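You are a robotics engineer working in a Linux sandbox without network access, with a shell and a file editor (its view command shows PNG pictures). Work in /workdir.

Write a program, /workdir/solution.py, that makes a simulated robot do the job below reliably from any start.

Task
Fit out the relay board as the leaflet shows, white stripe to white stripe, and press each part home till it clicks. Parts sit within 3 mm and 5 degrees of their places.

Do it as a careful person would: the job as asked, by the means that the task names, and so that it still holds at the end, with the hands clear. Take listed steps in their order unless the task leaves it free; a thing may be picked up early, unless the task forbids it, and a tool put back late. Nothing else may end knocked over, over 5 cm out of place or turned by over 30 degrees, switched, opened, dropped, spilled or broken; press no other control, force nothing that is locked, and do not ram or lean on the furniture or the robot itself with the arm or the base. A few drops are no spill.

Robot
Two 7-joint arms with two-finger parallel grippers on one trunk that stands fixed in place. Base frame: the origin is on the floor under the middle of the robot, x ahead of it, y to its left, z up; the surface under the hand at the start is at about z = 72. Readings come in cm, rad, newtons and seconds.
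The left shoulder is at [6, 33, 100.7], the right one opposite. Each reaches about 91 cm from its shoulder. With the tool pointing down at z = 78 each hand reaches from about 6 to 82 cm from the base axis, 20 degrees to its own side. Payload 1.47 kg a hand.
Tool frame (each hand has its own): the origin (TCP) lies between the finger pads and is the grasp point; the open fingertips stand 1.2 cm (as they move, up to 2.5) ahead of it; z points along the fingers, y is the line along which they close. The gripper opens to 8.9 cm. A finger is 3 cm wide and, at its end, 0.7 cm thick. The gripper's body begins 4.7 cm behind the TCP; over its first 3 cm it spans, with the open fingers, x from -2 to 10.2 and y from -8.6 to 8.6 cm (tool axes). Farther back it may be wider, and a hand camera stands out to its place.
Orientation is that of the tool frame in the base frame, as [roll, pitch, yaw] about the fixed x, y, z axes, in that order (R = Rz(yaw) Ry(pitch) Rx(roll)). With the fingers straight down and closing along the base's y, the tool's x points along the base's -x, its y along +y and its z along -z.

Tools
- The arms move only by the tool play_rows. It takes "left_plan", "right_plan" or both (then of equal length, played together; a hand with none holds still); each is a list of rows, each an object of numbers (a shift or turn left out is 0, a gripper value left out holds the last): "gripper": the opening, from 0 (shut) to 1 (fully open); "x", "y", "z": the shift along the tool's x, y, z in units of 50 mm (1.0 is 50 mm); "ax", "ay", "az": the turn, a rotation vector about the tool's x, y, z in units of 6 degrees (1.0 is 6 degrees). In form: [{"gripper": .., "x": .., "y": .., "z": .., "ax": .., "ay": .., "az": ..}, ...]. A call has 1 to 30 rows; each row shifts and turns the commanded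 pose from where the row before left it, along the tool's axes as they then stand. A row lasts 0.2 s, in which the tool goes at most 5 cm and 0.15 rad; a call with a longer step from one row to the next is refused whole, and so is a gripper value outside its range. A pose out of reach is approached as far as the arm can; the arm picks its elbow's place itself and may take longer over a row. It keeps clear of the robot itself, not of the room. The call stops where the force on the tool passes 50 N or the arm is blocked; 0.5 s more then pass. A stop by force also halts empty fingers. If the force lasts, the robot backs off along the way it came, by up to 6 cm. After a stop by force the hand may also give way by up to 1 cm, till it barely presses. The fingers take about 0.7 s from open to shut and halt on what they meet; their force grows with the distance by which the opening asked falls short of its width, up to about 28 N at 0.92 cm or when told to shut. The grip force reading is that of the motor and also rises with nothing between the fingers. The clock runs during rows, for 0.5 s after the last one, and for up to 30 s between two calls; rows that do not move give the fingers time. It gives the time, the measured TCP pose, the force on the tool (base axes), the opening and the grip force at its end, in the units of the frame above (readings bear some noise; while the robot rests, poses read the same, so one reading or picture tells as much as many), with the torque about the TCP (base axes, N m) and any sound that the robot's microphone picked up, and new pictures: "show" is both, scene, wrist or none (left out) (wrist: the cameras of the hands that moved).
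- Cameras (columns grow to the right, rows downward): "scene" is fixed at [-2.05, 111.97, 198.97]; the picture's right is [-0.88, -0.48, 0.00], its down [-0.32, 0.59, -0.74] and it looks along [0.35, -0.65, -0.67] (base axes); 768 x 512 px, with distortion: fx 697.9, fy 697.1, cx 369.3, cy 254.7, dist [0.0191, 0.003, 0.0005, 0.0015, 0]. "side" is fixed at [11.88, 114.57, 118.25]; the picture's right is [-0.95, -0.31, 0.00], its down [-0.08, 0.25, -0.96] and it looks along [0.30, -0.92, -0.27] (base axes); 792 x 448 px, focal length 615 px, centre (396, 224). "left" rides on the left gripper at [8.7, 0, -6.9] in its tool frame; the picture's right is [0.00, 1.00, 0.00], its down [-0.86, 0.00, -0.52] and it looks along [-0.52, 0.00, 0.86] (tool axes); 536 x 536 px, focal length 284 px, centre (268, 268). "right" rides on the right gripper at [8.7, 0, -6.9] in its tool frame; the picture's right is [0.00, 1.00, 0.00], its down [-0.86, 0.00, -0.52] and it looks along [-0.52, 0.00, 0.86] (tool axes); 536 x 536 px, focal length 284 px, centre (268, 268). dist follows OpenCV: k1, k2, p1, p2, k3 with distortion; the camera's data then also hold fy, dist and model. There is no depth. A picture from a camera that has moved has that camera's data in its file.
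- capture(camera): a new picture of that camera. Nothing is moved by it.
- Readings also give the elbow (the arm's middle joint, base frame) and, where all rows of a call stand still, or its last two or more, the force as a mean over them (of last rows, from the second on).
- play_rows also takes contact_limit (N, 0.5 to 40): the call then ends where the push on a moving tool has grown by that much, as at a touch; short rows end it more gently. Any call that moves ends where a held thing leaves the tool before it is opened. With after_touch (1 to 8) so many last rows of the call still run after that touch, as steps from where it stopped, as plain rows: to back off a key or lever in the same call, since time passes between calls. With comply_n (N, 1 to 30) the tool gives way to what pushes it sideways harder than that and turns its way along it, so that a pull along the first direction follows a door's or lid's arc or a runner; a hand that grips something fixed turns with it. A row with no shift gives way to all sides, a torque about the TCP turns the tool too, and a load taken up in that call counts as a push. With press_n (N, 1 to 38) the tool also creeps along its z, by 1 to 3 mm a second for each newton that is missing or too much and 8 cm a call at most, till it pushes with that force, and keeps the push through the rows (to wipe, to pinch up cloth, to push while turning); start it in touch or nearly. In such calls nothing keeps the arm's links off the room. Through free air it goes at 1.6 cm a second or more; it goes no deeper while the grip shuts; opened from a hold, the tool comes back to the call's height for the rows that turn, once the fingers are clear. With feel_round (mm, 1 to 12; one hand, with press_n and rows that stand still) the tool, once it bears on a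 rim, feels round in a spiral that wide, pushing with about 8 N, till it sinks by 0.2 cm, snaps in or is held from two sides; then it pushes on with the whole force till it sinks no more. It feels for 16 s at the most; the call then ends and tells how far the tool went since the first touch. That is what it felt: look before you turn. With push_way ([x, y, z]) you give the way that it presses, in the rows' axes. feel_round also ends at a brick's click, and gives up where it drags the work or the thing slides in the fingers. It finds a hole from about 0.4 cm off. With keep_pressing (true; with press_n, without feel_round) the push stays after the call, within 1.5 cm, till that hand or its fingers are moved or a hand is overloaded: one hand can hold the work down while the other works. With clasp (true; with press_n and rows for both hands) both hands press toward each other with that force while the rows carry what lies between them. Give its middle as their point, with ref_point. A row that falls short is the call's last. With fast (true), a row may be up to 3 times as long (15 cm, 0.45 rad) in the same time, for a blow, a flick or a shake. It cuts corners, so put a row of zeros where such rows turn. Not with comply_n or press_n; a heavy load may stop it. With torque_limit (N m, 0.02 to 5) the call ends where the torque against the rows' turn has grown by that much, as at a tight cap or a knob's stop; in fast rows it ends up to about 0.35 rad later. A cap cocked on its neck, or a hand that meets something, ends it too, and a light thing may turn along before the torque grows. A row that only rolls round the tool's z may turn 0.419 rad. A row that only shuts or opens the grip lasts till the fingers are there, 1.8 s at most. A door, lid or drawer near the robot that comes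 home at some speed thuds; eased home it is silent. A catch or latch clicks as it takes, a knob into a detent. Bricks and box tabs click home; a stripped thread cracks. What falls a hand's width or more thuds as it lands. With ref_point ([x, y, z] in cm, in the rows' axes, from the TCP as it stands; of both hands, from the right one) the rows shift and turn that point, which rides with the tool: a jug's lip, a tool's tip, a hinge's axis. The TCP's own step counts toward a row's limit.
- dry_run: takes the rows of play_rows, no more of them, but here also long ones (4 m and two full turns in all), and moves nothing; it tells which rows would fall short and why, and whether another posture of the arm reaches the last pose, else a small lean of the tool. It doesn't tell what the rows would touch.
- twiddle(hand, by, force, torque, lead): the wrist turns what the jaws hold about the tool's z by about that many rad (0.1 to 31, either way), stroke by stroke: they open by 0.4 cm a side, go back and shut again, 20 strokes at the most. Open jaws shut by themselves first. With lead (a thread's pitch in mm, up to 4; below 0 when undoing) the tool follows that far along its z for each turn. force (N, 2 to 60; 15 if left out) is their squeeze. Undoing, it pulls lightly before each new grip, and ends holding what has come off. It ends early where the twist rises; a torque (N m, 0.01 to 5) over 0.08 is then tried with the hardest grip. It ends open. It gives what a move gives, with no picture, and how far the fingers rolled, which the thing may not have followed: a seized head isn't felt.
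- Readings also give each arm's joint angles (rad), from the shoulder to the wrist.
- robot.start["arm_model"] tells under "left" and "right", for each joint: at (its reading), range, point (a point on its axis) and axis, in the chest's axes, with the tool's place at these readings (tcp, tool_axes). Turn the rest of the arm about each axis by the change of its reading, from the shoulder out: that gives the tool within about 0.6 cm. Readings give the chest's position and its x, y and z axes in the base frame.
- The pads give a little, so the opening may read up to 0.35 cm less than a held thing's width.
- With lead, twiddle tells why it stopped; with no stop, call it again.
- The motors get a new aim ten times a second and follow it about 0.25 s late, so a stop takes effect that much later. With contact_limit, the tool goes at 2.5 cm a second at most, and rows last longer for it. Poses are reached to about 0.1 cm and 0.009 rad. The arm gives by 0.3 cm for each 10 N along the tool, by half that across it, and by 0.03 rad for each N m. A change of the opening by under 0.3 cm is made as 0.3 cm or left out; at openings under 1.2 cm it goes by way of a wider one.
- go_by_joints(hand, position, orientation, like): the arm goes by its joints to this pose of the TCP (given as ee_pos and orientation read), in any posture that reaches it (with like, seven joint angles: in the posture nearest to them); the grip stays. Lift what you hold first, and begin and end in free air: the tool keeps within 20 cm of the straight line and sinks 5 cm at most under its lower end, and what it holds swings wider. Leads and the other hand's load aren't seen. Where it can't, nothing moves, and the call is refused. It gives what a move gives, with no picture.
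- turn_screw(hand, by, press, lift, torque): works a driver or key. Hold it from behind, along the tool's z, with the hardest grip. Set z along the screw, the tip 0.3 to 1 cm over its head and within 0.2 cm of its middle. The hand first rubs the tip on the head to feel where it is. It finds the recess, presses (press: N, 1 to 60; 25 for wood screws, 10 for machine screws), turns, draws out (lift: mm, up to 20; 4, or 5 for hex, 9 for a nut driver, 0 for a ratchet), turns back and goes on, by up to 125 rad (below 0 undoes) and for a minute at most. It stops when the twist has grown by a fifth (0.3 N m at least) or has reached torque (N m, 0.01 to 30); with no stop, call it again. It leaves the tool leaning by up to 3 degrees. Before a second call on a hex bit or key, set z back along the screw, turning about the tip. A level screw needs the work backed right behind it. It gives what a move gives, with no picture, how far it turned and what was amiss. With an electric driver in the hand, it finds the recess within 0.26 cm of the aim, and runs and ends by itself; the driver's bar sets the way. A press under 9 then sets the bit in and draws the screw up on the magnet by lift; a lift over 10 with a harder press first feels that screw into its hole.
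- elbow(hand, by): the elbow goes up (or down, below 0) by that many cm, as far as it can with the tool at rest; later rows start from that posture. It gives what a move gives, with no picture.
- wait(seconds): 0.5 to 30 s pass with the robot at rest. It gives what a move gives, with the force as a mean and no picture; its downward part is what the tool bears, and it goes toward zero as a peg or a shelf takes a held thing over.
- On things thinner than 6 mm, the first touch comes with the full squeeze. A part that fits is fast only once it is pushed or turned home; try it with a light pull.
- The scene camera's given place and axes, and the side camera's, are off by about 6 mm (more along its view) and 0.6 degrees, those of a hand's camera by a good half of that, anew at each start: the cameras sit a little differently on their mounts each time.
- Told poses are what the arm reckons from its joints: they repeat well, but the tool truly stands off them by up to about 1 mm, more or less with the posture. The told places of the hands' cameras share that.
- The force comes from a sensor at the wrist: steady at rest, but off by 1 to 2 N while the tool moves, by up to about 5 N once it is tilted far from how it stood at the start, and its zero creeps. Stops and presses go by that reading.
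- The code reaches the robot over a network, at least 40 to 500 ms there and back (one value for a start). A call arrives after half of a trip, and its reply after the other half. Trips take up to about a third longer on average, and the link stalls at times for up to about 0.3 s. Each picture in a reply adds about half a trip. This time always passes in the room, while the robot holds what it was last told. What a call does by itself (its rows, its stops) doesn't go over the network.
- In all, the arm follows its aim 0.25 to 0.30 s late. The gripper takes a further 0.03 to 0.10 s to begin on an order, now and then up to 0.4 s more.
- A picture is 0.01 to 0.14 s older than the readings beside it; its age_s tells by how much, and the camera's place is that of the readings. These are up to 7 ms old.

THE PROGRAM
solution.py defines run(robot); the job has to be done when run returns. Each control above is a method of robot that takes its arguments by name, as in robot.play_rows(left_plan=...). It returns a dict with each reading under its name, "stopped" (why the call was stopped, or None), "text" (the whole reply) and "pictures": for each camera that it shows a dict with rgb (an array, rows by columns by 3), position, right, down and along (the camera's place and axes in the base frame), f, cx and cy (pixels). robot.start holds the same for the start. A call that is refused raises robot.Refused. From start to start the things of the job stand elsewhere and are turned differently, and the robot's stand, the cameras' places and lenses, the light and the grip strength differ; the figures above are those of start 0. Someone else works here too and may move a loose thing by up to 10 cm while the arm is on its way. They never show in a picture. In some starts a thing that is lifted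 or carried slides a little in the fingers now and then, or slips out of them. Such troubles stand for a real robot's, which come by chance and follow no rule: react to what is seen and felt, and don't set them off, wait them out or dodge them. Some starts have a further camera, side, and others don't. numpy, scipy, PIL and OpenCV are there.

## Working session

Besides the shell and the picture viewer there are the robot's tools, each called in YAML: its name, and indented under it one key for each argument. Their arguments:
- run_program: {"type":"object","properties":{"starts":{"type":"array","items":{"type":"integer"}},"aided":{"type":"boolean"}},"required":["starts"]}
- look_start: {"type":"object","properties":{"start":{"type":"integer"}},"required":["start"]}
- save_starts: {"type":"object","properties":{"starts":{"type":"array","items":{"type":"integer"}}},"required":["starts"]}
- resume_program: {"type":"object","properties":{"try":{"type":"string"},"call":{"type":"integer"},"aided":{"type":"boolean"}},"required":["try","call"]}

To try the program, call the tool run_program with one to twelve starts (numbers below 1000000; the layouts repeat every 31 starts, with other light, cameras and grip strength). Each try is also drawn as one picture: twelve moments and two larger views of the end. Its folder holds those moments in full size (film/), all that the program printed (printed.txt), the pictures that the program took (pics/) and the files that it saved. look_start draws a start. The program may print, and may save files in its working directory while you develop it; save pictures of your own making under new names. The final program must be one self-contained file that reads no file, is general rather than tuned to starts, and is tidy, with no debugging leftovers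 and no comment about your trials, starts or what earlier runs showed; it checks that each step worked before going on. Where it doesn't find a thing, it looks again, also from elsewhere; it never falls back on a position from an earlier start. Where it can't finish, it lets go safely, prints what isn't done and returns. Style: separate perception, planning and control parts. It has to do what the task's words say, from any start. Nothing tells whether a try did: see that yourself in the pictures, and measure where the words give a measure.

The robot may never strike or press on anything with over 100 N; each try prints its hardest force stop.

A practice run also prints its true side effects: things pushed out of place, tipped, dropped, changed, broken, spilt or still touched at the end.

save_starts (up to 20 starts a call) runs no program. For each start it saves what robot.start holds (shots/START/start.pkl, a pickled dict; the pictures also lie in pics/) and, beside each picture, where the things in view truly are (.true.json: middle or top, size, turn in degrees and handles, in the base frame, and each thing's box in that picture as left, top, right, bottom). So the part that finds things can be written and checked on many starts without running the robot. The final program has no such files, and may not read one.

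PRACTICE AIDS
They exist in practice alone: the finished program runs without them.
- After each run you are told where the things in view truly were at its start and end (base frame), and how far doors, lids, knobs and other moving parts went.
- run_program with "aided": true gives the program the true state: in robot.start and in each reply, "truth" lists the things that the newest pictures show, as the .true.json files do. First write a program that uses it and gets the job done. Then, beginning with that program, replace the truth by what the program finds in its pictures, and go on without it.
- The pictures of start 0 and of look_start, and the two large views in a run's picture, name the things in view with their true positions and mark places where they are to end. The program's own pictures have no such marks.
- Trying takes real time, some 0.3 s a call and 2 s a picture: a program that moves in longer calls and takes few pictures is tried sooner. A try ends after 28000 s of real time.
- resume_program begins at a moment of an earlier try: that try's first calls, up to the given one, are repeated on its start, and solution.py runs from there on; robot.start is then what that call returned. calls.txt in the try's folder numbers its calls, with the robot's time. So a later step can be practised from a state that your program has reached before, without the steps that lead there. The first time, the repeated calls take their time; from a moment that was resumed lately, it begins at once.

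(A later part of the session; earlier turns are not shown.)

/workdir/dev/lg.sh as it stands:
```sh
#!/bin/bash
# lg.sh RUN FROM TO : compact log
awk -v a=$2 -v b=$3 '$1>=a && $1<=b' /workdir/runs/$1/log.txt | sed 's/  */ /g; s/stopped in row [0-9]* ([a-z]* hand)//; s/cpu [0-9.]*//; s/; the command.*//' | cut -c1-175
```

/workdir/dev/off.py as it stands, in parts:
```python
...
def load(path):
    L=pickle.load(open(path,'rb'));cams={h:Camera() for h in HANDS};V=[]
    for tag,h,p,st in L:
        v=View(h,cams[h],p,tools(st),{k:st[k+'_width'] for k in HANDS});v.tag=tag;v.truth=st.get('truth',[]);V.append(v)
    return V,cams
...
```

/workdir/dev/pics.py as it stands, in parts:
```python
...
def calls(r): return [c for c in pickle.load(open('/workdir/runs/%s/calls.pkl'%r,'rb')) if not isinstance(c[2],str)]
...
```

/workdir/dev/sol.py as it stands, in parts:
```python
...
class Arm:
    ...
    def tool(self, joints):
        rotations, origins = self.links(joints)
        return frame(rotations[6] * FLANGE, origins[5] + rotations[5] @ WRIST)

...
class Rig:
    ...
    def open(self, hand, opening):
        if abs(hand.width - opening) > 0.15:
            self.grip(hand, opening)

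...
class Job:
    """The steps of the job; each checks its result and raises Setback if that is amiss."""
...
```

run_program:
  starts: [4,5]
  aided: true

```text
start 4: the program ran to its end; ended at 13 s after 3 calls; force stops 0; side effects: none; picture: runs/018_start4/film.png
truly, at the start (base frame, cm): red relay middle [52.6, -14.9, 73.7], turned 179.0 degrees; blue relay middle [37.9, 13.0, 73.4], turned -174.0 degrees; blue relay middle [43.8, 1.8, 73.4], turned 37.0 degrees; blue relay middle [72.4, -21.8, 73.4], turned -10.0 degrees; terminal block middle [52.6, 34.0, 72.7], turned 137.0 degrees; yellow fuse middle [73.7, 26.5, 72.5], turned 14.0 degrees; large capacitor middle [52.8, -40.7, 73.5], turned -34.0 degrees; left parts holder middle [58.0, 20.5, 72.8], turned -90.0 degrees; right parts holder middle [58.0, -24.5, 72.8], turned -90.0 degrees; new coil middle [56.5, 42.5, 74.5], turned -65.0 degrees; filament spool middle [87.5, -37.5, 75.2], turned -90.0 degrees
truly, at the end (base frame, cm): red relay middle [52.6, -14.9, 73.7], turned 179.0 degrees; blue relay middle [37.9, 13.0, 73.4], turned -174.0 degrees; blue relay middle [43.8, 1.8, 73.4], turned 37.0 degrees; blue relay middle [72.4, -21.8, 73.4], turned -10.0 degrees; terminal block middle [52.6, 34.0, 72.7], turned 137.0 degrees; yellow fuse middle [73.7, 26.5, 72.5], turned 14.0 degrees; large capacitor middle [52.8, -40.7, 73.5], turned -34.0 degrees; new coil middle [56.5, 42.5, 74.5], turned -65.0 degrees; left parts holder middle [58.0, 20.5, 72.8], turned -90.0 degrees; star knob middle [56.2, 65.0, 80.3], turned -90.0 degrees; coil clamp middle [61.5, 65.0, 79.9], turned -90.0 degrees
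the right arm has no way to its rest
the right arm has no way to its rest
Not done: red relay into MAIN
Not done: blue relay into COIL 1
Not done: blue relay into COIL 2
Not done: blue relay into COIL 3
Not done: terminal block into 24 V IN
Not done: fuse into FUSE
Not done: capacitor into 4700 uF

start 5: the program ran to its end; ended at 2681 s after 1021 calls; force stops 0; side effects: none; picture: runs/018_start5/film.png
truly, at the start (base frame, cm): red relay middle [75.0, -20.5, 73.4], turned -175.0 degrees; blue relay middle [74.5, 24.1, 73.4], turned 59.0 degrees; blue relay middle [50.9, 10.7, 73.4], turned -117.0 degrees; blue relay middle [51.4, -31.7, 73.4], turned 113.0 degrees; terminal block middle [51.0, 4.4, 72.7], turned 160.0 degrees; yellow fuse middle [52.0, -10.9, 72.5], turned 45.0 degrees; large capacitor middle [41.1, -14.2, 73.5], turned 84.0 degrees; right parts holder middle [63.0, -24.5, 72.8], turned -90.0 degrees; left parts holder middle [63.0, 20.5, 72.8], turned -90.0 degrees; new coil middle [61.5, 42.5, 74.5], turned -65.0 degrees
truly, at the end (base frame, cm): red relay middle [69.5, 6.1, 75.5], turned -90.0 degrees; blue relay middle [69.5, 0.7, 75.5], turned -90.0 degrees; blue relay middle [69.5, -4.7, 75.5], turned -89.0 degrees; blue relay middle [69.5, -10.1, 75.5], turned -89.0 degrees; terminal block middle [62.9, 4.8, 75.2], turned -90.0 degrees; yellow fuse middle [62.9, -2.0, 75.2], turned 90.0 degrees; large capacitor middle [62.9, -8.8, 76.1], turned -90.0 degrees; new coil middle [61.5, 42.5, 74.5], turned -65.0 degrees; right parts holder middle [63.0, -24.5, 72.8], turned -90.0 degrees; left parts holder middle [63.0, 20.5, 72.8], turned -90.0 degrees
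MAIN: the fingers missed the red relay
MAIN: the red relay isn't where it was
MAIN: the red relay doesn't look home
COIL 1: the blue relay doesn't look home
COIL 2: the blue relay doesn't look home
COIL 3: the blue relay doesn't look home
24 V IN: the terminal block doesn't look home
FUSE: the fuse doesn't look home
4700 uF: the capacitor doesn't look home
4700 uF: the capacitor isn't where it was
4700 uF: the capacitor is nowhere to be seen
4700 uF: the capacitor is nowhere to be seen
4700 uF: the capacitor is nowhere to be seen
4700 uF: the capacitor is nowhere to be seen
4700 uF: the capacitor is nowhere to be seen
4700 uF: the capacitor is nowhere to be seen
4700 uF: the capacitor is nowhere to be seen
4700 uF: the capacitor is nowhere to be seen
4700 uF: the capacitor is nowhere to be seen
4700 uF: the capacitor is nowhere to be seen
4700 uF: the capacitor is nowhere to be seen
Not done: capacitor into 4700 uF
```

```bash
cd /workdir/dev; ./lg.sh 018_start4 0 10; grep -n "check_board" ../runs/018_start5/log.txt; python - <<'EOF'
import pickle
c=pickle.load(open('../runs/018_start4/calls.pkl','rb'))
s=c[0][2]
for k in s:
    if 'joint' in k or 'pos' in k or 'elbow' in k: print(k,s[k])
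EOF
```

```text
 0 0.0 > survey
 1 3.1 . play r [ 54.2 -35.16 110.7 ] F [-0. 0. 0.] w 8.87 {'contact_limit': 10} 
 1 3.1 < SETBACK survey the right arm has no way to its rest
 1 3.1 > finish
 2 9.6 . go_b l [36. 33.01 98. ] F [-0. 0. 0.] w 8.87 dq 0.04 
 3 12.8 . play r [ 54.18 -35.12 116.76] F [ 0. -0. -0.] w 8.87 {'contact_limit': 10} 
 3 12.8 < finish 
393:278  650.7 > check_board
416:290  686.1 < check_board  cpu 2.6
left_ee_pos [45.14, 10.31, 98.07]
left_joint angles [0.506, -0.065, 0.019, 2.075, 0.0, 1.131, -2.616]
left_elbow [8.89, 31.31, 130.31]
right_ee_pos [54.21, -35.19, 104.72]
right_joint angles [-1.773, -0.447, 1.464, 1.78, 0.449, 1.424, 2.751]
right_elbow [13.61, -22.19, 127.4]
chest position [0.01, -0.01, 100.68]
```

View /workdir/runs/018_start4/film.png

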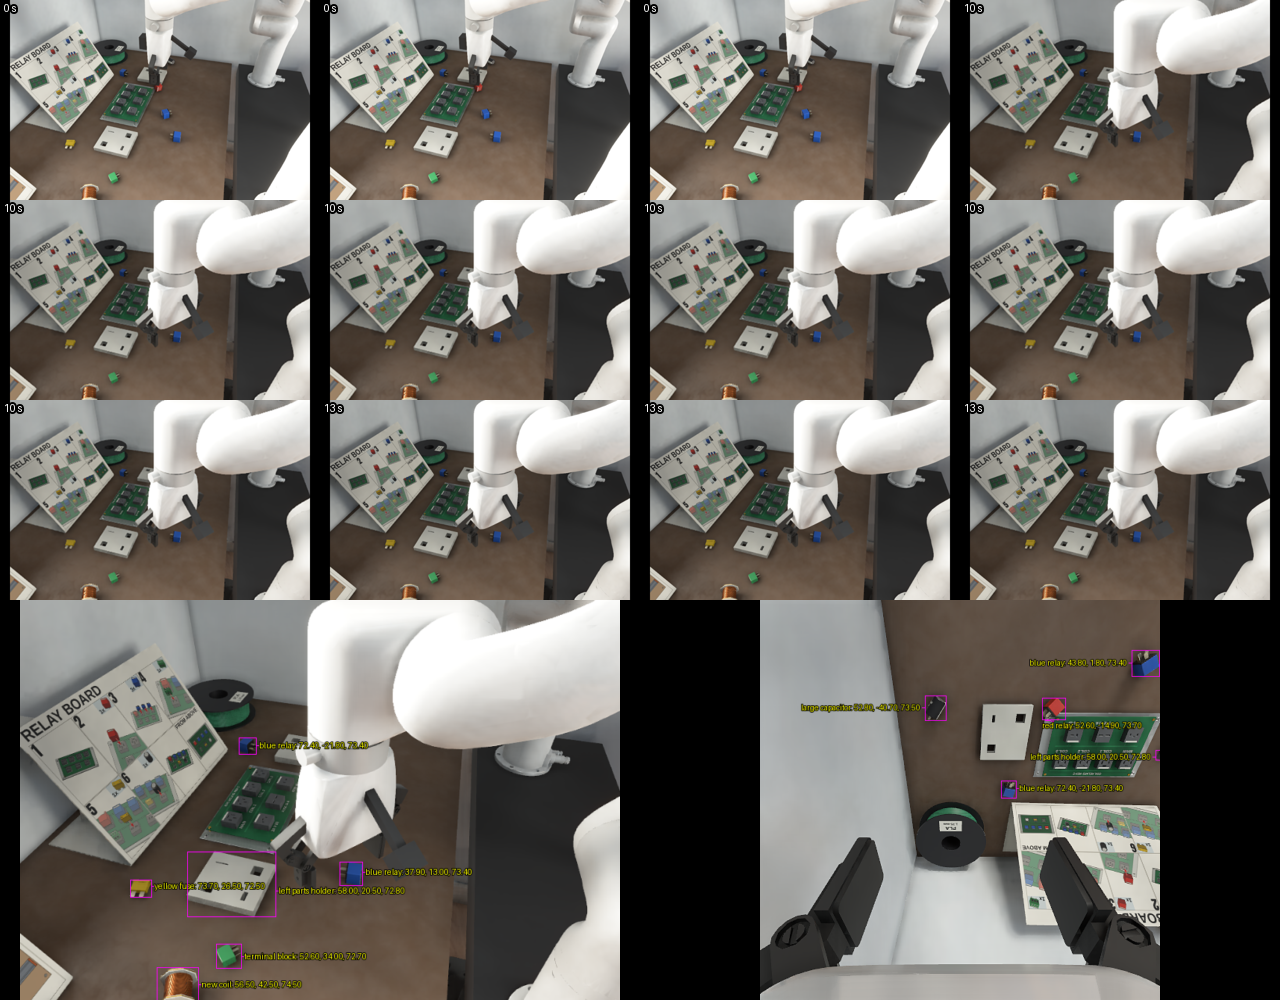

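```bash
cd /workdir/dev; ls ../shots | tr '\n' ' '; cat > t13.py <<'EOF'
import pickle,glob,sys,numpy as np
import sol as m
np.set_printoptions(precision=2,suppress=True,linewidth=200)
class R:
    Refused=Exception
for d in sorted(glob.glob('../shots/*'),key=lambda s:int(s.split('/')[-1])):
    r=R(); r.start=pickle.load(open(d+'/start.pkl','rb'))
    job=m.Job(r); out=[]
    for h in job.hands[::-1]:
        g=job.planner.rests[h]
        route=g and job.planner.route(h,g)
        out.append(route and len(route))
    print(d.split('/')[-1],'wall %.1f'%job.room.wall,out,job.hands[1].joints,job.hands[1].tool[:3,3], job.hands[0].joints[[0,2,6]])
EOF
python t13.py
```

```text
0 1 10 11 12 13 14 15 16 17 18 19 2 20 21 22 23 24 25 26 27 28 29 3 30 4 5 6 7 8 9 0 wall -50.2 [2, 1] [ 0.61 -0.26 -0.43  2.26 -0.12  1.12 -2.89] [ 45.58 -27.1   97.74] [ 0.47  0.08 -2.59]
1 wall -49.8 [1, 1] [ 0.5  -0.37 -0.14  2.1  -0.05  1.41 -2.77] [ 41.12 -21.25 107.31] [ 0.68 -0.26 -2.69]
2 wall -49.9 [2, 1] [ 0.6  -0.27 -0.36  2.19 -0.1   1.2  -2.85] [ 45.27 -24.89 100.45] [ 1.33 -0.8  -2.51]
3 wall -49.9 [2, 1] [ 0.92 -0.27 -0.44  2.06 -0.12  1.33 -2.62] [ 43.24 -16.46 104.84] [ 0.78 -0.27 -2.62]
4 wall -40.9 [None, 1] [-1.77 -0.45  1.46  1.78  0.45  1.42  2.75] [ 54.21 -35.19 104.72] [ 0.51  0.02 -2.62]
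5 wall -48.2 [1, 1] [-0.6   0.17  0.83  1.84 -0.14  1.19 -2.87] [ 56.07 -24.07  98.51] [ 0.39  0.07 -2.68]
6 wall -60.1 [1, 1] [ 1.34 -0.67 -0.75  2.13 -0.44  1.54 -2.42] [ 39.9  -23.51 107.36] [ 0.49  0.07 -2.58]
7 wall -42.9 [1, 1] [-1.05 -0.31  0.82  2.07  0.24  1.3   2.82] [ 47.52 -38.08 103.15] [ 0.85 -0.18 -2.45]
8 wall -55.0 [1, 1] [ 0.83 -0.51 -0.44  2.22 -0.21  1.4  -2.67] [ 39.48 -24.12 105.44] [ 0.7  -0.23 -2.65]
9 wall -45.6 [None, 1] [ 0.06  0.05  0.15  1.89 -0.01  1.2  -2.93] [ 54.13 -23.    99.83] [ 0.69 -0.25 -2.68]
10 wall -54.6 [1, 1] [ 0.94 -0.46 -0.52  2.24 -0.23  1.31 -2.62] [ 40.71 -22.03 102.8 ] [ 2.13 -1.59 -2.41]
11 wall -50.0 [1, 1] [ 0.57 -0.27 -0.39  2.26 -0.11  1.13 -2.9 ] [ 45.39 -26.99  97.91] [ 0.5   0.02 -2.62]
12 wall -50.2 [1, 1] [ 0.58 -0.36 -0.2   2.13 -0.07  1.36 -2.74] [ 41.49 -20.55 105.75] [ 1.2  -0.67 -2.52]
13 wall -60.3 [1, 1] [ 1.33 -0.68 -0.75  2.13 -0.45  1.54 -2.42] [ 39.74 -23.75 107.37] [ 0.68 -0.26 -2.69]
14 wall -54.7 [2, 1] [ 1.08 -0.45 -0.6   2.11 -0.25  1.41 -2.57] [ 41.45 -20.72 106.43] [ 0.69 -0.24 -2.67]
15 wall -49.7 [2, 1] [ 1.11 -0.21 -0.73  2.19 -0.15  1.11 -2.68] [ 46.06 -18.89  97.26] [-0.36  0.75 -2.69]
16 wall -54.0 [2, 1] [ 0.94 -0.43 -0.52  2.23 -0.22  1.3  -2.62] [ 41.05 -21.35 102.56] [ 0.56 -0.04 -2.62]
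17 wall -49.9 [1, 1] [ 0.38 -0.56  0.07  2.39  0.04  1.31 -2.71] [ 34.31 -18.76 102.21] [ 0.46  0.05 -2.64]
18 wall -50.0 [1, 1] [ 0.48 -0.39 -0.15  2.25 -0.06  1.28 -2.78] [ 40.77 -22.   102.56] [ 0.49  0.05 -2.61]
19 wall -35.8 [None, 1] [-1.11 -0.63  0.89  2.12  0.48  1.47  2.76] [ 43.85 -30.43 104.9 ] [ 0.41  0.19 -2.53]
20 wall -54.7 [1, 1] [-1.2  -0.41  0.62  2.15  0.24  1.35  2.46] [ 40.31 -49.78 104.24] [ 0.5   0.22 -2.41]
21 wall -53.3 [2, 1] [ 1.38 -0.27 -1.2   2.   -0.26  1.25 -2.87] [ 51.13 -30.3  100.94] [ 0.44  0.07 -2.63]
22 wall -53.1 [2, 1] [ 1.17 -0.3  -0.89  2.22 -0.26  1.13 -2.73] [ 46.6  -24.84  97.04] [ 0.7  -0.23 -2.65]
23 wall -54.2 [2, 1] [ 1.13 -0.33 -0.93  2.16 -0.28  1.2  -2.81] [ 47.62 -28.92  99.29] [ 0.7  -0.23 -2.65]
24 wall -50.1 [1, 1] [ 0.38 -0.57  0.06  2.48  0.04  1.23 -2.73] [ 33.99 -19.44  99.2 ] [ 0.68 -0.26 -2.69]
25 wall -50.1 [2, 1] [ 0.93 -0.27 -0.47  2.2  -0.13  1.19 -2.62] [ 43.   -16.99  99.75] [ 0.74 -0.12 -2.51]
26 wall -49.1 [1, 1] [ 0.35 -0.41 -0.05  2.24 -0.02  1.31 -2.83] [ 40.38 -22.68 103.8 ] [ 0.7  -0.23 -2.66]
27 wall -49.2 [2, 1] [ 0.88 -0.18 -0.61  2.11 -0.11  1.18 -2.82] [ 48.07 -23.18  99.82] [ 0.41 -0.11 -2.84]
28 wall -49.9 [2, 1] [ 0.96 -0.27 -0.48  2.07 -0.13  1.31 -2.61] [ 43.39 -16.15 104.08] [-0.19  0.44 -2.86]
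29 wall -55.1 [1, 1] [ 0.73 -0.6  -0.26  2.55 -0.15  1.18 -2.56] [ 33.63 -20.11  97.09] [ 0.51  0.02 -2.62]
30 wall -59.9 [1, 1] [ 1.35 -0.65 -0.79  2.2  -0.45  1.45 -2.41] [ 40.37 -22.66 104.36] [ 0.7  -0.22 -2.64]
```

```bash
cd /workdir/dev; ./lg.sh 018_start5 284 420 | grep -v "go_b\|< \|> fit" | cut -c1-150 | head -120
```

```text
286 674.0 . play r [ 36. -33. 97.99] F [ 0. -0. -1.] w 8.9 
290 686.1 near red relay 3v [69.55 6.04 76.06] fill [0.12 0.51 0.29] sup 0.80 stripe 0.72 err [ 0.04 -0.07 0.01] dyaw -90 tilt 1.6 (true 2)
290 686.1 looks_home MAIN True
290 686.1 near blue relay 3v [69.46 0.7 76.01] fill [0.53 0.5 0.5 ] sup 0.75 stripe 0.67 err [-0.04 -0.01 -0.04] dyaw -90 tilt 1.0 (true 1)
290 686.1 looks_home COIL 1 True
290 686.1 near blue relay 3v [69.45 -4.67 76.07] fill [0.59 0.6 0.3 ] sup 0.70 stripe 0.81 err [-0.06 -0.09 0.02] dyaw -90 tilt 1.9 (true 1)
290 686.1 looks_home COIL 2 True
290 686.1 near blue relay 3v [ 69.44 -10.13 76.07] fill [0.35 0.47 0.42] sup 0.67 stripe 0.88 err [-0.06 -0.03 0.02] dyaw -90 tilt 0.7 (true 1)
290 686.1 looks_home COIL 3 True
290 686.1 near terminal block 3v [62.9 4.73 75.77] fill [0.32 0.53 0.2 ] sup 0.82 stripe 0.73 err [-0.01 -0.07 0.02] dyaw -90 tilt 0.8 (true 0)
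290 686.1 looks_home 24 V IN True
290 686.1 near fuse 3v [62.91 -2.04 75.8 ] fill [0.72 0.74 0.62] sup 0.68 stripe 1.00 err [ 0.02 -0.04 0.05] dyaw 90 tilt 0.6 (true 0)
290 686.1 looks_home FUSE True
290 686.1 near capacitor 3v [62.91 -8.84 76.71] fill [-0.11 -0.09 0.05] sup 0.68 stripe 0.55 err [ 0.03 -0.05 0.06] dyaw -91 tilt 2.2 (true 0)
290 686.1 looks_home 4700 uF True
290 686.1 > inspect red relay@[69.45 6.07 75.99] left
295 700.2 near red relay 2v [69.56 6.03 76.02] fill [0.55 0.62] sup 0.87 stripe 0.77 err [ 0.04 -0.07 -0.03] dyaw -90 tilt 2.2 (true 2)
295 700.2 anyhow red relay 2v [69.56 6.03 76.02] fill [0.55 0.62] sup 0.87 stripe 0.79 err [ 0.04 -0.07 -0.02] dyaw -90 tilt 2.2 (true 2)
295 700.2 near blue relay 2v [69.51 0.6 76.03] fill [0.58 0.79] sup 0.82 stripe 0.90 err [ 0.01 -0.12 -0.02] dyaw -91 tilt 2.5 (true 1)
295 700.2 near terminal block 2v [62.85 4.71 75.65] fill [0.45 0.59] sup 0.84 stripe 0.68 err [-0.05 -0.09 -0.1 ] dyaw -89 tilt 0.3 (true 0)
295 700.2 > press_top red relay@[69.56 6.03 76.02] MAIN 
296 704.2 . play l [69.29 6.22 84.92] F [ 0. 0. -1.] w 0.0 
298 713.7 . play l [69.43 6.08 79.87] F [-0. 0. 0.] w 0.0 {'contact_limit': 4} : the force on the tool changed by as much as was asked; the 
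299 716.6 . play l [69.37 6.06 79.79] F [-2. 1. 32.] w 0.0 {'press_n': 32} 
300 718.0 . play l [68.75 6.42 82.73] F [ 0. 0. -1.] w 0.0 
300 718.0 > inspect blue relay@[69.51 0.6 76.03] left
301 719.9 . play l [68.78 6.42 82.77] F [ 0. 0. -1.] w 8.9 
305 725.7 near blue relay 2v [69.53 0.66 76.05] fill [0.64 0.8 ] sup 0.86 stripe 0.88 err [ 0.02 -0.05 -0. ] dyaw -90 tilt 1.1 (true 1)
305 725.7 anyhow blue relay 2v [69.39 0.61 75.72] fill [0.66 0.8 ] sup 0.61 stripe 0.38 err [ 0.07 -0.09 -0.3 ] dyaw -90 tilt 18.8 (true 1)
305 725.7 near blue relay 2v [69.52 -4.68 76.11] fill [0.86 0.64] sup 0.87 stripe 0.91 err [ 0.02 -0.1 0.06] dyaw -90 tilt 2.0 (true 1)
305 725.7 near terminal block 2v [62.82 4.71 75.59] fill [-0.04 0.34] sup 0.74 stripe 0.75 err [-0.1 -0.09 -0.16] dyaw -90 tilt 1.6 (true 0)
305 725.7 anyhow terminal block 2v [62.8 4.56 75.74] fill [-0.07 0.42] sup 0.61 stripe 0.32 err [-0.19 -0.35 0.01] dyaw -89 tilt 14.9 (true 0)
305 725.7 near fuse 2v [62.93 -2.09 75.74] fill [0.42 0.85] sup 0.80 stripe 1.00 err [ 0.04 -0.1 -0.01] dyaw 91 tilt 1.3 (true 0)
305 725.7 > press_top blue relay@[69.53 0.66 76.05] COIL 1 
306 729.9 . play l [69.31 0.43 84.98] F [ 0. 0. -1.] w 0.0 
308 737.9 . play l [69.41 0.64 79.81] F [-0. -0. 0.] w 0.0 {'contact_limit': 4} : the force on the tool changed by as much as was asked; the 
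309 740.8 . play l [69.41 0.62 79.78] F [-2. 1. 32.] w 0.0 {'press_n': 32} 
310 742.2 . play l [68.93 1.07 82.52] F [ 0. -0. -3.] w 0.0 
310 742.2 > inspect blue relay@[69.52 -4.68 76.11] right
315 755.5 near blue relay 2v [69.43 -4.62 76.05] fill [0.79 0.69] sup 0.84 stripe 0.85 err [-0.08 -0.04 0. ] dyaw -89 tilt 2.1 (true 1)
315 755.5 anyhow blue relay 2v [69.43 -4.62 76.05] fill [0.79 0.69] sup 0.84 stripe 0.88 err [-0.08 -0.04 0. ] dyaw -89 tilt 2.1 (true 1)
315 755.5 near blue relay 2v [ 69.42 -10.07 76.05] fill [0.6 0.76] sup 0.81 stripe 0.87 err [-0.08 0.03 0. ] dyaw -89 tilt 0.1 (true 1)
315 755.5 near fuse 2v [62.86 -1.96 75.75] fill [0.15 0.76] sup 0.83 stripe 1.00 err [-0.04 0.03 -0. ] dyaw 90 tilt 0.9 (true 0)
315 755.5 near capacitor 2v [62.8 -8.84 76.54] fill [-0.17 0.02] sup 0.67 stripe 0.88 err [-0.11 -0.04 -0.11] dyaw -89 tilt 0.8 (true 0)
315 755.5 anyhow capacitor 2v [62.69 -9.3 76.37] fill [0.04 0.17] sup 0.27 stripe 0.19 err [-0.17 -0.32 0.79] dyaw 15 tilt 160.7 (true 0)
315 755.5 > press_top blue relay@[69.43 -4.62 76.05] COIL 2 
316 759.6 . play r [69.38 -4.89 85.1 ] F [ 0. 0. -2.] w 0.0 
318 767.3 . play r [69.42 -4.7 79.81] F [ 0. 0. -1.] w 0.0 {'contact_limit': 4} : the force on the tool changed by as much as was asked; the 
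319 770.2 . play r [69.44 -4.69 79.76] F [-2. -1. 31.] w 0.0 {'press_n': 32} 
320 772.3 . play r [68.72 -5.04 82.65] F [ 0. 0. -2.] w 0.0 
320 772.3 > inspect blue relay@[ 69.42 -10.07 76.05] right
321 774.2 . play r [68.72 -5.05 82.64] F [ 0. 0. -1.] w 8.9 
325 780.4 near blue relay 2v [ 69.43 -10.1 76.03] fill [0.76 0.59] sup 0.81 stripe 0.90 err [-0.06 0. -0.02] dyaw -89 tilt 0.4 (true 1)
325 780.4 anyhow blue relay 2v [ 69.44 -10.1 76.03] fill [0.76 0.59] sup 0.81 stripe 0.90 err [-0.06 0. -0.02] dyaw -89 tilt 0.4 (true 1)
325 780.4 > press_top blue relay@[ 69.43 -10.1 76.03] COIL 3 
326 783.5 . play r [ 69.32 -10.24 84.97] F [ 0. 0. -1.] w 0.0 
328 791.0 . play r [ 69.46 -10.12 79.79] F [ 0. 0. -0.] w 0.0 {'contact_limit': 4} : the force on the tool changed by as much as was asked; the 
329 793.9 . play r [ 69.43 -10.12 79.76] F [-4. -1. 32.] w 0.0 {'press_n': 32} 
330 795.5 . play r [ 68.78 -10.35 82.9 ] F [ 0. -0. -0.] w 0.0 
330 795.5 > search terminal block 
332 803.0 . play l [36.01 33. 98.04] F [ 0. 0. -1.] w 8.9 
344 835.8 near fuse 3v [62.89 -2.04 75.8 ] fill [0.57 0.52 0.86] sup 0.74 stripe 1.00 err [-0.01 -0.06 0.05] dyaw 90 tilt 1.2 (true 0)
344 835.8 anyhow terminal block 3v [62.9 4.75 75.73] fill [0.2 0.19 0.61] sup 0.80 stripe 0.85 err [ 0.01 -0.05 -0.02] dyaw -90 tilt 0.7 (true 0)
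344 835.8 anyhow capacitor 2v [65.79 55.94 75.17] fill [0.31 0.42] sup 0.48 stripe 0.00 err [ 2.74 64.74 -0.4 ] dyaw -93 tilt 165.0 (true 0)
344 835.8 anyhow capacitor 3v [62.95 -8.9 76.65] fill [-0.19 0.06 0.24] sup 0.70 stripe 0.97 err [ 0.05 -0.1 -0. ] dyaw -90 tilt 0.1 (true 0)
344 835.8 anyhow capacitor 2v [81.89 44.67 74.31] fill [0.12 0.11] sup 0.42 stripe 0.21 err [18.56 53.14 -1.85] dyaw -127 tilt 83.6 (true 0)
344 835.8 anyhow capacitor 2v [80.81 43.73 75.81] fill [0.11 0.08] sup 0.32 stripe 0.32 err [17.94 52.49 0.25] dyaw 136 tilt 174.6 (true 0)
344 835.8 anyhow capacitor 2v [84.27 45.9 73.07] fill [0.12 0.07] sup 0.27 stripe 0.00 err [21.52 54.17 -3.04] dyaw 164 tilt 88.3 (true 0)
344 835.8 > inspect terminal block@[62.9 4.75 75.73] left
348 854.0 near terminal block 2v [62.9 4.74 75.67] fill [0.43 0.41] sup 0.80 stripe 0.90 err [-0.02 -0.06 -0.08] dyaw -90 tilt 1.6 (true 0)
348 854.0 anyhow terminal block 2v [62.81 4.74 75.61] fill [0.51 0.48] sup 0.60 stripe 0.08 err [ 0.02 -0.06 -0.13] dyaw 90 tilt 11.8 (true 0)
348 854.0 near fuse 2v [62.9 -2.09 75.76] fill [0.51 0.73] sup 0.71 stripe 1.00 err [-0.03 -0.09 0.02] dyaw 90 tilt 3.1 (true 0)
348 854.0 > press_top terminal block@[62.9 4.74 75.67] 24 V IN 
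349 857.1 . play l [63.06 4.61 84.68] F [ 0. 0. -0.] w 0.0 
351 864.7 . play l [62.8 4.73 79.2 ] F [0. 1. 0.] w 0.0 {'contact_limit': 4} : the force on the tool changed by as much as was asked; the 
352 867.6 . play l [62.8 4.73 79.19] F [-2. 1. 32.] w 0.0 {'press_n': 32} 
353 869.1 . play l [62.13 5.09 82.65] F [ 0. 0. -0.] w 0.0 
353 869.1 > inspect fuse@[62.9 -2.09 75.76] right
355 873.7 . play r [ 35.99 -33.02 97.98] F [ 0. 0. -2.] w 8.9 
359 882.2 near fuse 2v [62.85 -1.98 75.78] fill [0.61 0.64] sup 0.73 stripe 1.00 err [-0.04 0.01 0.03] dyaw 90 tilt 1.2 (true 0)
359 882.2 anyhow fuse 2v [62.85 -1.98 75.78] fill [0.61 0.64] sup 0.73 stripe 1.00 err [-0.04 0.01 0.03] dyaw -90 tilt 1.2 (true 0)
359 882.2 > press_top fuse@[62.85 -1.98 75.78] FUSE 
360 885.4 . play r [62.74 -1.97 84.77] F [ 0. -0. -1.] w 0.0 
362 894.8 . play r [62.89 -2.01 79.29] F [ 0. 0. -0.] w 0.0 {'contact_limit': 4} : the force on the tool changed by as much as was asked; the 
363 897.7 . play r [62.97 -1.98 79.24] F [-3. -2. 32.] w 0.0 {'press_n': 32} 
364 899.1 . play r [62.17 -2.5 82.54] F [ 0. -0. -1.] w 0.0 
364 899.1 > pick capacitor@[65.79 55.94 75.17] 
364 899.1 > inspect capacitor@[65.79 55.94 75.17] left
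366 907.1 . play l [36.02 33.01 97.99] F [ 0. 0. -0.] w 8.9 
370 913.9 near capacitor 2v [66.46 55.64 74.49] fill [0.16 0.18] sup 0.19 stripe 0.05 err [ 3.5 64.36 -1.07] dyaw -142 tilt 170.1 (true 0)
370 913.9 anyhow capacitor 2v [67.21 55.41 75.98] fill [0.2 0.21] sup 0.39 stripe 0.09 err [ 4.3 63.66 -0.13] dyaw -179 tilt 89.0 (true 0)
370 913.9 anyhow capacitor 2v [67.01 54.23 74.39] fill [0.33 0.24] sup 0.38 stripe 0.06 err [ 4.11 63.57 -1.63] dyaw 0 tilt 98.3 (true 0)
370 913.9 anyhow capacitor 2v [65.08 54.53 72.57] fill [0.09 0.16] sup 0.47 stripe 0.10 err [ 2.16 62.79 -3.59] dyaw -178 tilt 83.3 (true 0)
370 913.9 anyhow capacitor 2v [65.66 54.29 73.97] fill [0.21 0.16] sup 0.40 stripe 0.12 err [ 2.77 63.64 -2.06] dyaw 1 tilt 97.6 (true 0)
370 913.9 > search capacitor 
374 926.1 anyhow capacitor 2v [65.83 53.83 74.55] fill [0.24 0.15] sup 0.40 stripe 0.11 err [ 2.93 63.18 -1.56] dyaw 1 tilt 88.4 (true 0)
376 930.2 anyhow capacitor 3v [66.85 53.89 73.8 ] fill [0.24 0.25 0.2 ] sup 0.42 stripe 0.14 err [ 3.95 63.24 -2.28] dyaw 0 tilt 91.9 (true 0)
376 930.2 anyhow capacitor 2v [84.86 47.93 76.72] fill [ 0.02 -0.01] sup 0.32 stripe 0.09 err [22.21 56.51 0.18] dyaw 130 tilt 36.9 (true 0)
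388 963.1 anyhow capacitor 3v [67.02 54.29 75.01] fill [0.29 0.21 0.21] sup 0.38 stripe 0.10 err [ 4.18 63.57 -0.83] dyaw 7 tilt 118.8 (true 0)
388 963.1 anyhow capacitor 3v [62.94 -8.92 76.64] fill [-0.17 0.09 0.23] sup 0.71 stripe 0.99 err [ 0.04 -0.12 -0.01] dyaw -89 tilt 0.5 (true 0)
388 963.1 anyhow capacitor 3v [62.94 -9.13 76.43] fill [-0.11 0.07 0.32] sup 0.60 stripe 0.58 err [ 0.05 -0.31 -0.22] dyaw -91 tilt 1.7 (true 0)
390 971.4 . play r [ 35.96 -32.97 97.97] F [ 0. 0. -1.] w 8.9 
402 1006.5 anyhow capacitor 3v [67.1 53.99 75.63] fill [0.23 0.26 0.14] sup 0.38 stripe 0.09 err [ 4.21 63.34 -0.48] dyaw 2 tilt 89.0 (true 0)
402 1006.5 anyhow capacitor 2v [23.32 -6.77 74.48] fill [0.07 0.21] sup 0.27 stripe 0.00 err [-39.03 2.06 -1.62] dyaw 87 tilt 90.1 (true 0)
402 1006.5 anyhow capacitor 2v [22.85 -7.53 73.91] fill [0.06 0.16] sup 0.17 stripe 0.00 err [-39.51 1.4 -2.25] dyaw 76 tilt 83.8 (true 0)
402 1006.5 anyhow capacitor 2v [25.9 -9.73 76.35] fill [0.02 0.08] sup 0.29 stripe 0.01 err [-36.88 -0.41 0.39] dyaw 13 tilt 105.3 (true 0)
402 1006.5 anyhow capacitor 2v [23.43 -6.67 74.64] fill [0.18 0.06] sup 0.26 stripe 0.00 err [-38.92 2.16 -1.46] dyaw 87 tilt 90.1 (true 0)
415 1038.4 anyhow capacitor 3v [66.94 53.82 75.08] fill [0.22 0.14 0.11] sup 0.43 stripe 0.08 err [ 4.05 63.17 -1.01] dyaw 1 tilt 90.9 (true 0)
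415 1038.4 anyhow capacitor 3v [62.2 40.29 75. ] fill [-0.12 -0.35 0.12] sup 0.30 stripe 0.12 err [-0.92 48.91 -1.57] dyaw -130 tilt 31.6 (true 0)
415 1038.4 anyhow capacitor 3v [82.12 44.43 74.89] fill [-0.01 0.09 -0.08] sup 0.28 stripe 0.26 err [19.52 52.84 -1.43] dyaw 143 tilt 65.6 (true 0)
415 1038.4 anyhow capacitor 3v [82.31 45.07 74.78] fill [ 0.07 0.07 -0.01] sup 0.32 stripe 0.17 err [19.73 53.52 -1.6 ] dyaw 138 tilt 58.4 (true 0)
415 1038.4 anyhow capacitor 3v [81.37 43.07 76.02] fill [-0.23 0.12 0.1 ] sup 0.33 stripe 0.11 err [18.86 51.51 -0.23] dyaw 133 tilt 74.7 (true 0)
```

```bash
cd /workdir/dev; python - <<'EOF'
import pickle
c=pickle.load(open('../runs/018_start5/calls.pkl','rb'))
for i in (298,299,300):
    print(c[i][0],str(c[i][1])[:300]); print('\n'.join(l for l in c[i][2]['text'].split('\n') if not l.startswith(('right','chest','left_joint','left_elbow'))))
EOF
grep -A4 "'press_n': 32" ../runs/017_start6/log.txt | cut -c1-150
```

```text
go_by_joints {'hand': 'left', 'position': [69.44957800156851, 6.073410569653497, 85.75479169267768], 'like': [0.4014203432630133, 0.9166771776628536, -0.0, 0.989280160565635, -0.0, 1.2356353153613047, 1.971939184632974], 'orientation': [3.141592653589793, 0.0, 1.570518841369961]}
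t: 708.0
left_ee_pos: [69.46, 6.11, 85.76]
left_orientation: [3.14, 0.002, 1.569]
left_contact_force: [0.2, 0.0, -0.7]
left_ft_torque: [0.01, 0.0, 0.01]
left_width: 0.0
left_gripper_force: 22.5
play_rows {'left_plan': [{'x': 0.0, 'y': 0.0, 'z': 0.05714285714285836, 'ax': 0.0, 'ay': 0.0, 'az': 0.0}, {'x': 0.0, 'y': 0.0, 'z': 0.05714285714285552, 'ax': 0.0, 'ay': 0.0, 'az': 0.0}, {'x': 0.0, 'y': 0.0, 'z': 0.05714285714285836, 'ax': 0.0, 'ay': 0.0, 'az': 0.0}, {'x': 0.0, 'y': 0.0, 'z': 0.05714285714285
t: 713.7
left_ee_pos: [69.43, 6.08, 79.87]
left_orientation: [3.141, 0.0, 1.567]
left_contact_force: [-0.4, 0.1, 0.0]
left_ft_torque: [0.05, 0.0, 0.02]
left_width: 0.0
left_gripper_force: 23.0
left joints allow a turn about the tool's z of: [5.411, -1.222]
stopped in row 23 (left hand): the force on the tool changed by as much as was asked; the commanded pose now lies on the row's line, as far along as the tool got
play_rows {'left_plan': [{'z': 0.0}, {'z': 0.0}, {'z': 0.0}, {'z': 0.0}, {'z': 0.0}, {'z': 0.0}, {'z': 0.0}, {'z': 0.0}, {'z': 0.0}, {'z': 0.0}], 'press_n': 32, 'push_way': [0.0, -0.0005926535550994539, 0.9999998243808664], 'comply_n': 2}
t: 716.6
left_ee_pos: [69.37, 6.06, 79.79]
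left_orientation: [3.128, 0.002, 1.567]
left_contact_force: [-2.3, 1.1, 31.5]
left_mean force: [-5.31, 2.09, 23.58]
left_ft_torque: [0.1, 0.11, 0.03]
left_width: 0.0
left_gripper_force: 22.4
left joints allow a turn about the tool's z of: [5.411, -1.222]
129  287.6     . play r [ 64.47 -14.72  78.7 ] F [-3. -1. 31.] w 2.81 {'press_n': 32}  heard: snap
130  289.0     . play r [ 64.54 -14.71  78.64] F [-0. -0.  0.] w 3.89   
131  290.2     . play r [ 63.83 -15.02  82.34] F [-0.  0.  0.] w 3.89   
132  290.2       near blue relay 1v [ 64.48 -14.74  76.07] fill [0.55] sup 0.86 stripe 0.90 err [-0.01 -0.03  0.02] dyaw -90 tilt 1.4 (true 2)
132  290.2       misfit [0.08 1.38]
--
194  441.0     . play r [57.88 -5.19 78.49] F [-1.  0. 30.] w 1.48 {'press_n': 32}  heard: snap
195  442.4     . play r [57.88 -5.2  78.49] F [0. 0. 0.] w 2.59   
196  443.6     . play r [57.14 -5.61 82.13] F [-0.  0. -0.] w 2.59   
197  443.6       near terminal block 1v [58.01 -5.28 75.7 ] fill [0.29] sup 0.80 stripe 0.90 err [ 0.12 -0.09 -0.05] dyaw -90 tilt 1.1 (true 0)
197  443.6       misfit [0.12 1.14]
```

```bash
cd /workdir/dev; python - <<'EOF'
import pickle
for run,ii in (('018_start5',(301,)),('017_start6',(128,129,130,131))):
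  c=pickle.load(open('../runs/%s/calls.pkl'%run,'rb'))
  for i in ii:
    h='left' if 'left_plan' in c[i][1] else 'right'; o='right' if h=='left' else 'left'
    print(c[i][0],str(c[i][1])[-260:]); print('\n'.join(l for l in c[i][2]['text'].split('\n') if not l.startswith((o,'chest',h+'_joint',h+'_elbow',h+' joints',h+'_grip',h+'_ft'))))
EOF
```

```text
play_rows 4023104, 'ax': 0.06488325042529049, 'ay': 0.00966332627677658, 'az': -0.016736065515043468}, {'x': 0.0007571904283556919, 'y': 0.012008189612436127, 'z': -0.5964124029833471, 'ax': 0.06488325042529047, 'ay': 0.009663326276776582, 'az': -0.016736065515043464}]}
t: 718.0
left_ee_pos: [68.75, 6.42, 82.73]
left_orientation: [-3.107, -0.012, 1.576]
left_contact_force: [0.2, 0.2, -0.9]
left_width: 0.0
play_rows {'right_plan': [{'z': 0.0}, {'z': 0.0}, {'z': 0.0}, {'z': 0.0}, {'z': 0.0}, {'z': 0.0}, {'z': 0.0}, {'z': 0.0}, {'z': 0.0}, {'z': 0.0}], 'press_n': 24, 'push_way': [0.02599707076567654, -0.00040720872361455634, 0.9996619361027305], 'feel_round': 3.5}
t: 284.9
right_ee_pos: [64.54, -14.67, 79.06]
right_orientation: [-3.138, 0.017, 1.578]
right_contact_force: [-3.7, 4.2, 6.3]
right_mean force: [-0.34, 0.06, 7.49]
right_width: 2.81
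the right tool went since the first touch: [0.03, -0.04, -0.35]
play_rows {'right_plan': [{'z': 0.0}, {'z': 0.0}, {'z': 0.0}, {'z': 0.0}, {'z': 0.0}, {'z': 0.0}, {'z': 0.0}, {'z': 0.0}, {'z': 0.0}, {'z': 0.0}], 'press_n': 32, 'push_way': [0.016999181178498725, 0.00359212673648146, 0.9998490508395601], 'comply_n': 2}
t: 287.6
right_ee_pos: [64.47, -14.72, 78.7]
right_orientation: [3.121, 0.019, 1.573]
right_contact_force: [-3.0, -0.6, 30.7]
right_mean force: [-5.7, -0.13, 25.34]
right_width: 2.81
heard: snap
play_rows {'right_plan': [{'gripper': 0.4403153153153153}]}
t: 289.0
right_ee_pos: [64.54, -14.71, 78.64]
right_orientation: [3.121, 0.018, 1.573]
right_contact_force: [-0.1, -0.1, 0.2]
right_mean force: [-0.03, 0.03, 0.14]
right_width: 3.89
play_rows {'right_plan': [{'x': -0.011399314112379955, 'y': 0.012352488966033092, 'z': -0.5997645135001818, 'ax': 0.0, 'ay': 0.0, 'az': 0.0}, {'x': -0.011399314112380664, 'y': 0.012352488966035935, 'z': -0.5997645135001847, 'ax': 0.0, 'ay': 0.0, 'az': 0.0}]}
t: 290.2
right_ee_pos: [63.83, -15.02, 82.34]
right_orientation: [-3.14, 0.028, 1.573]
right_contact_force: [-0.1, 0.4, 0.4]
right_width: 3.89
```

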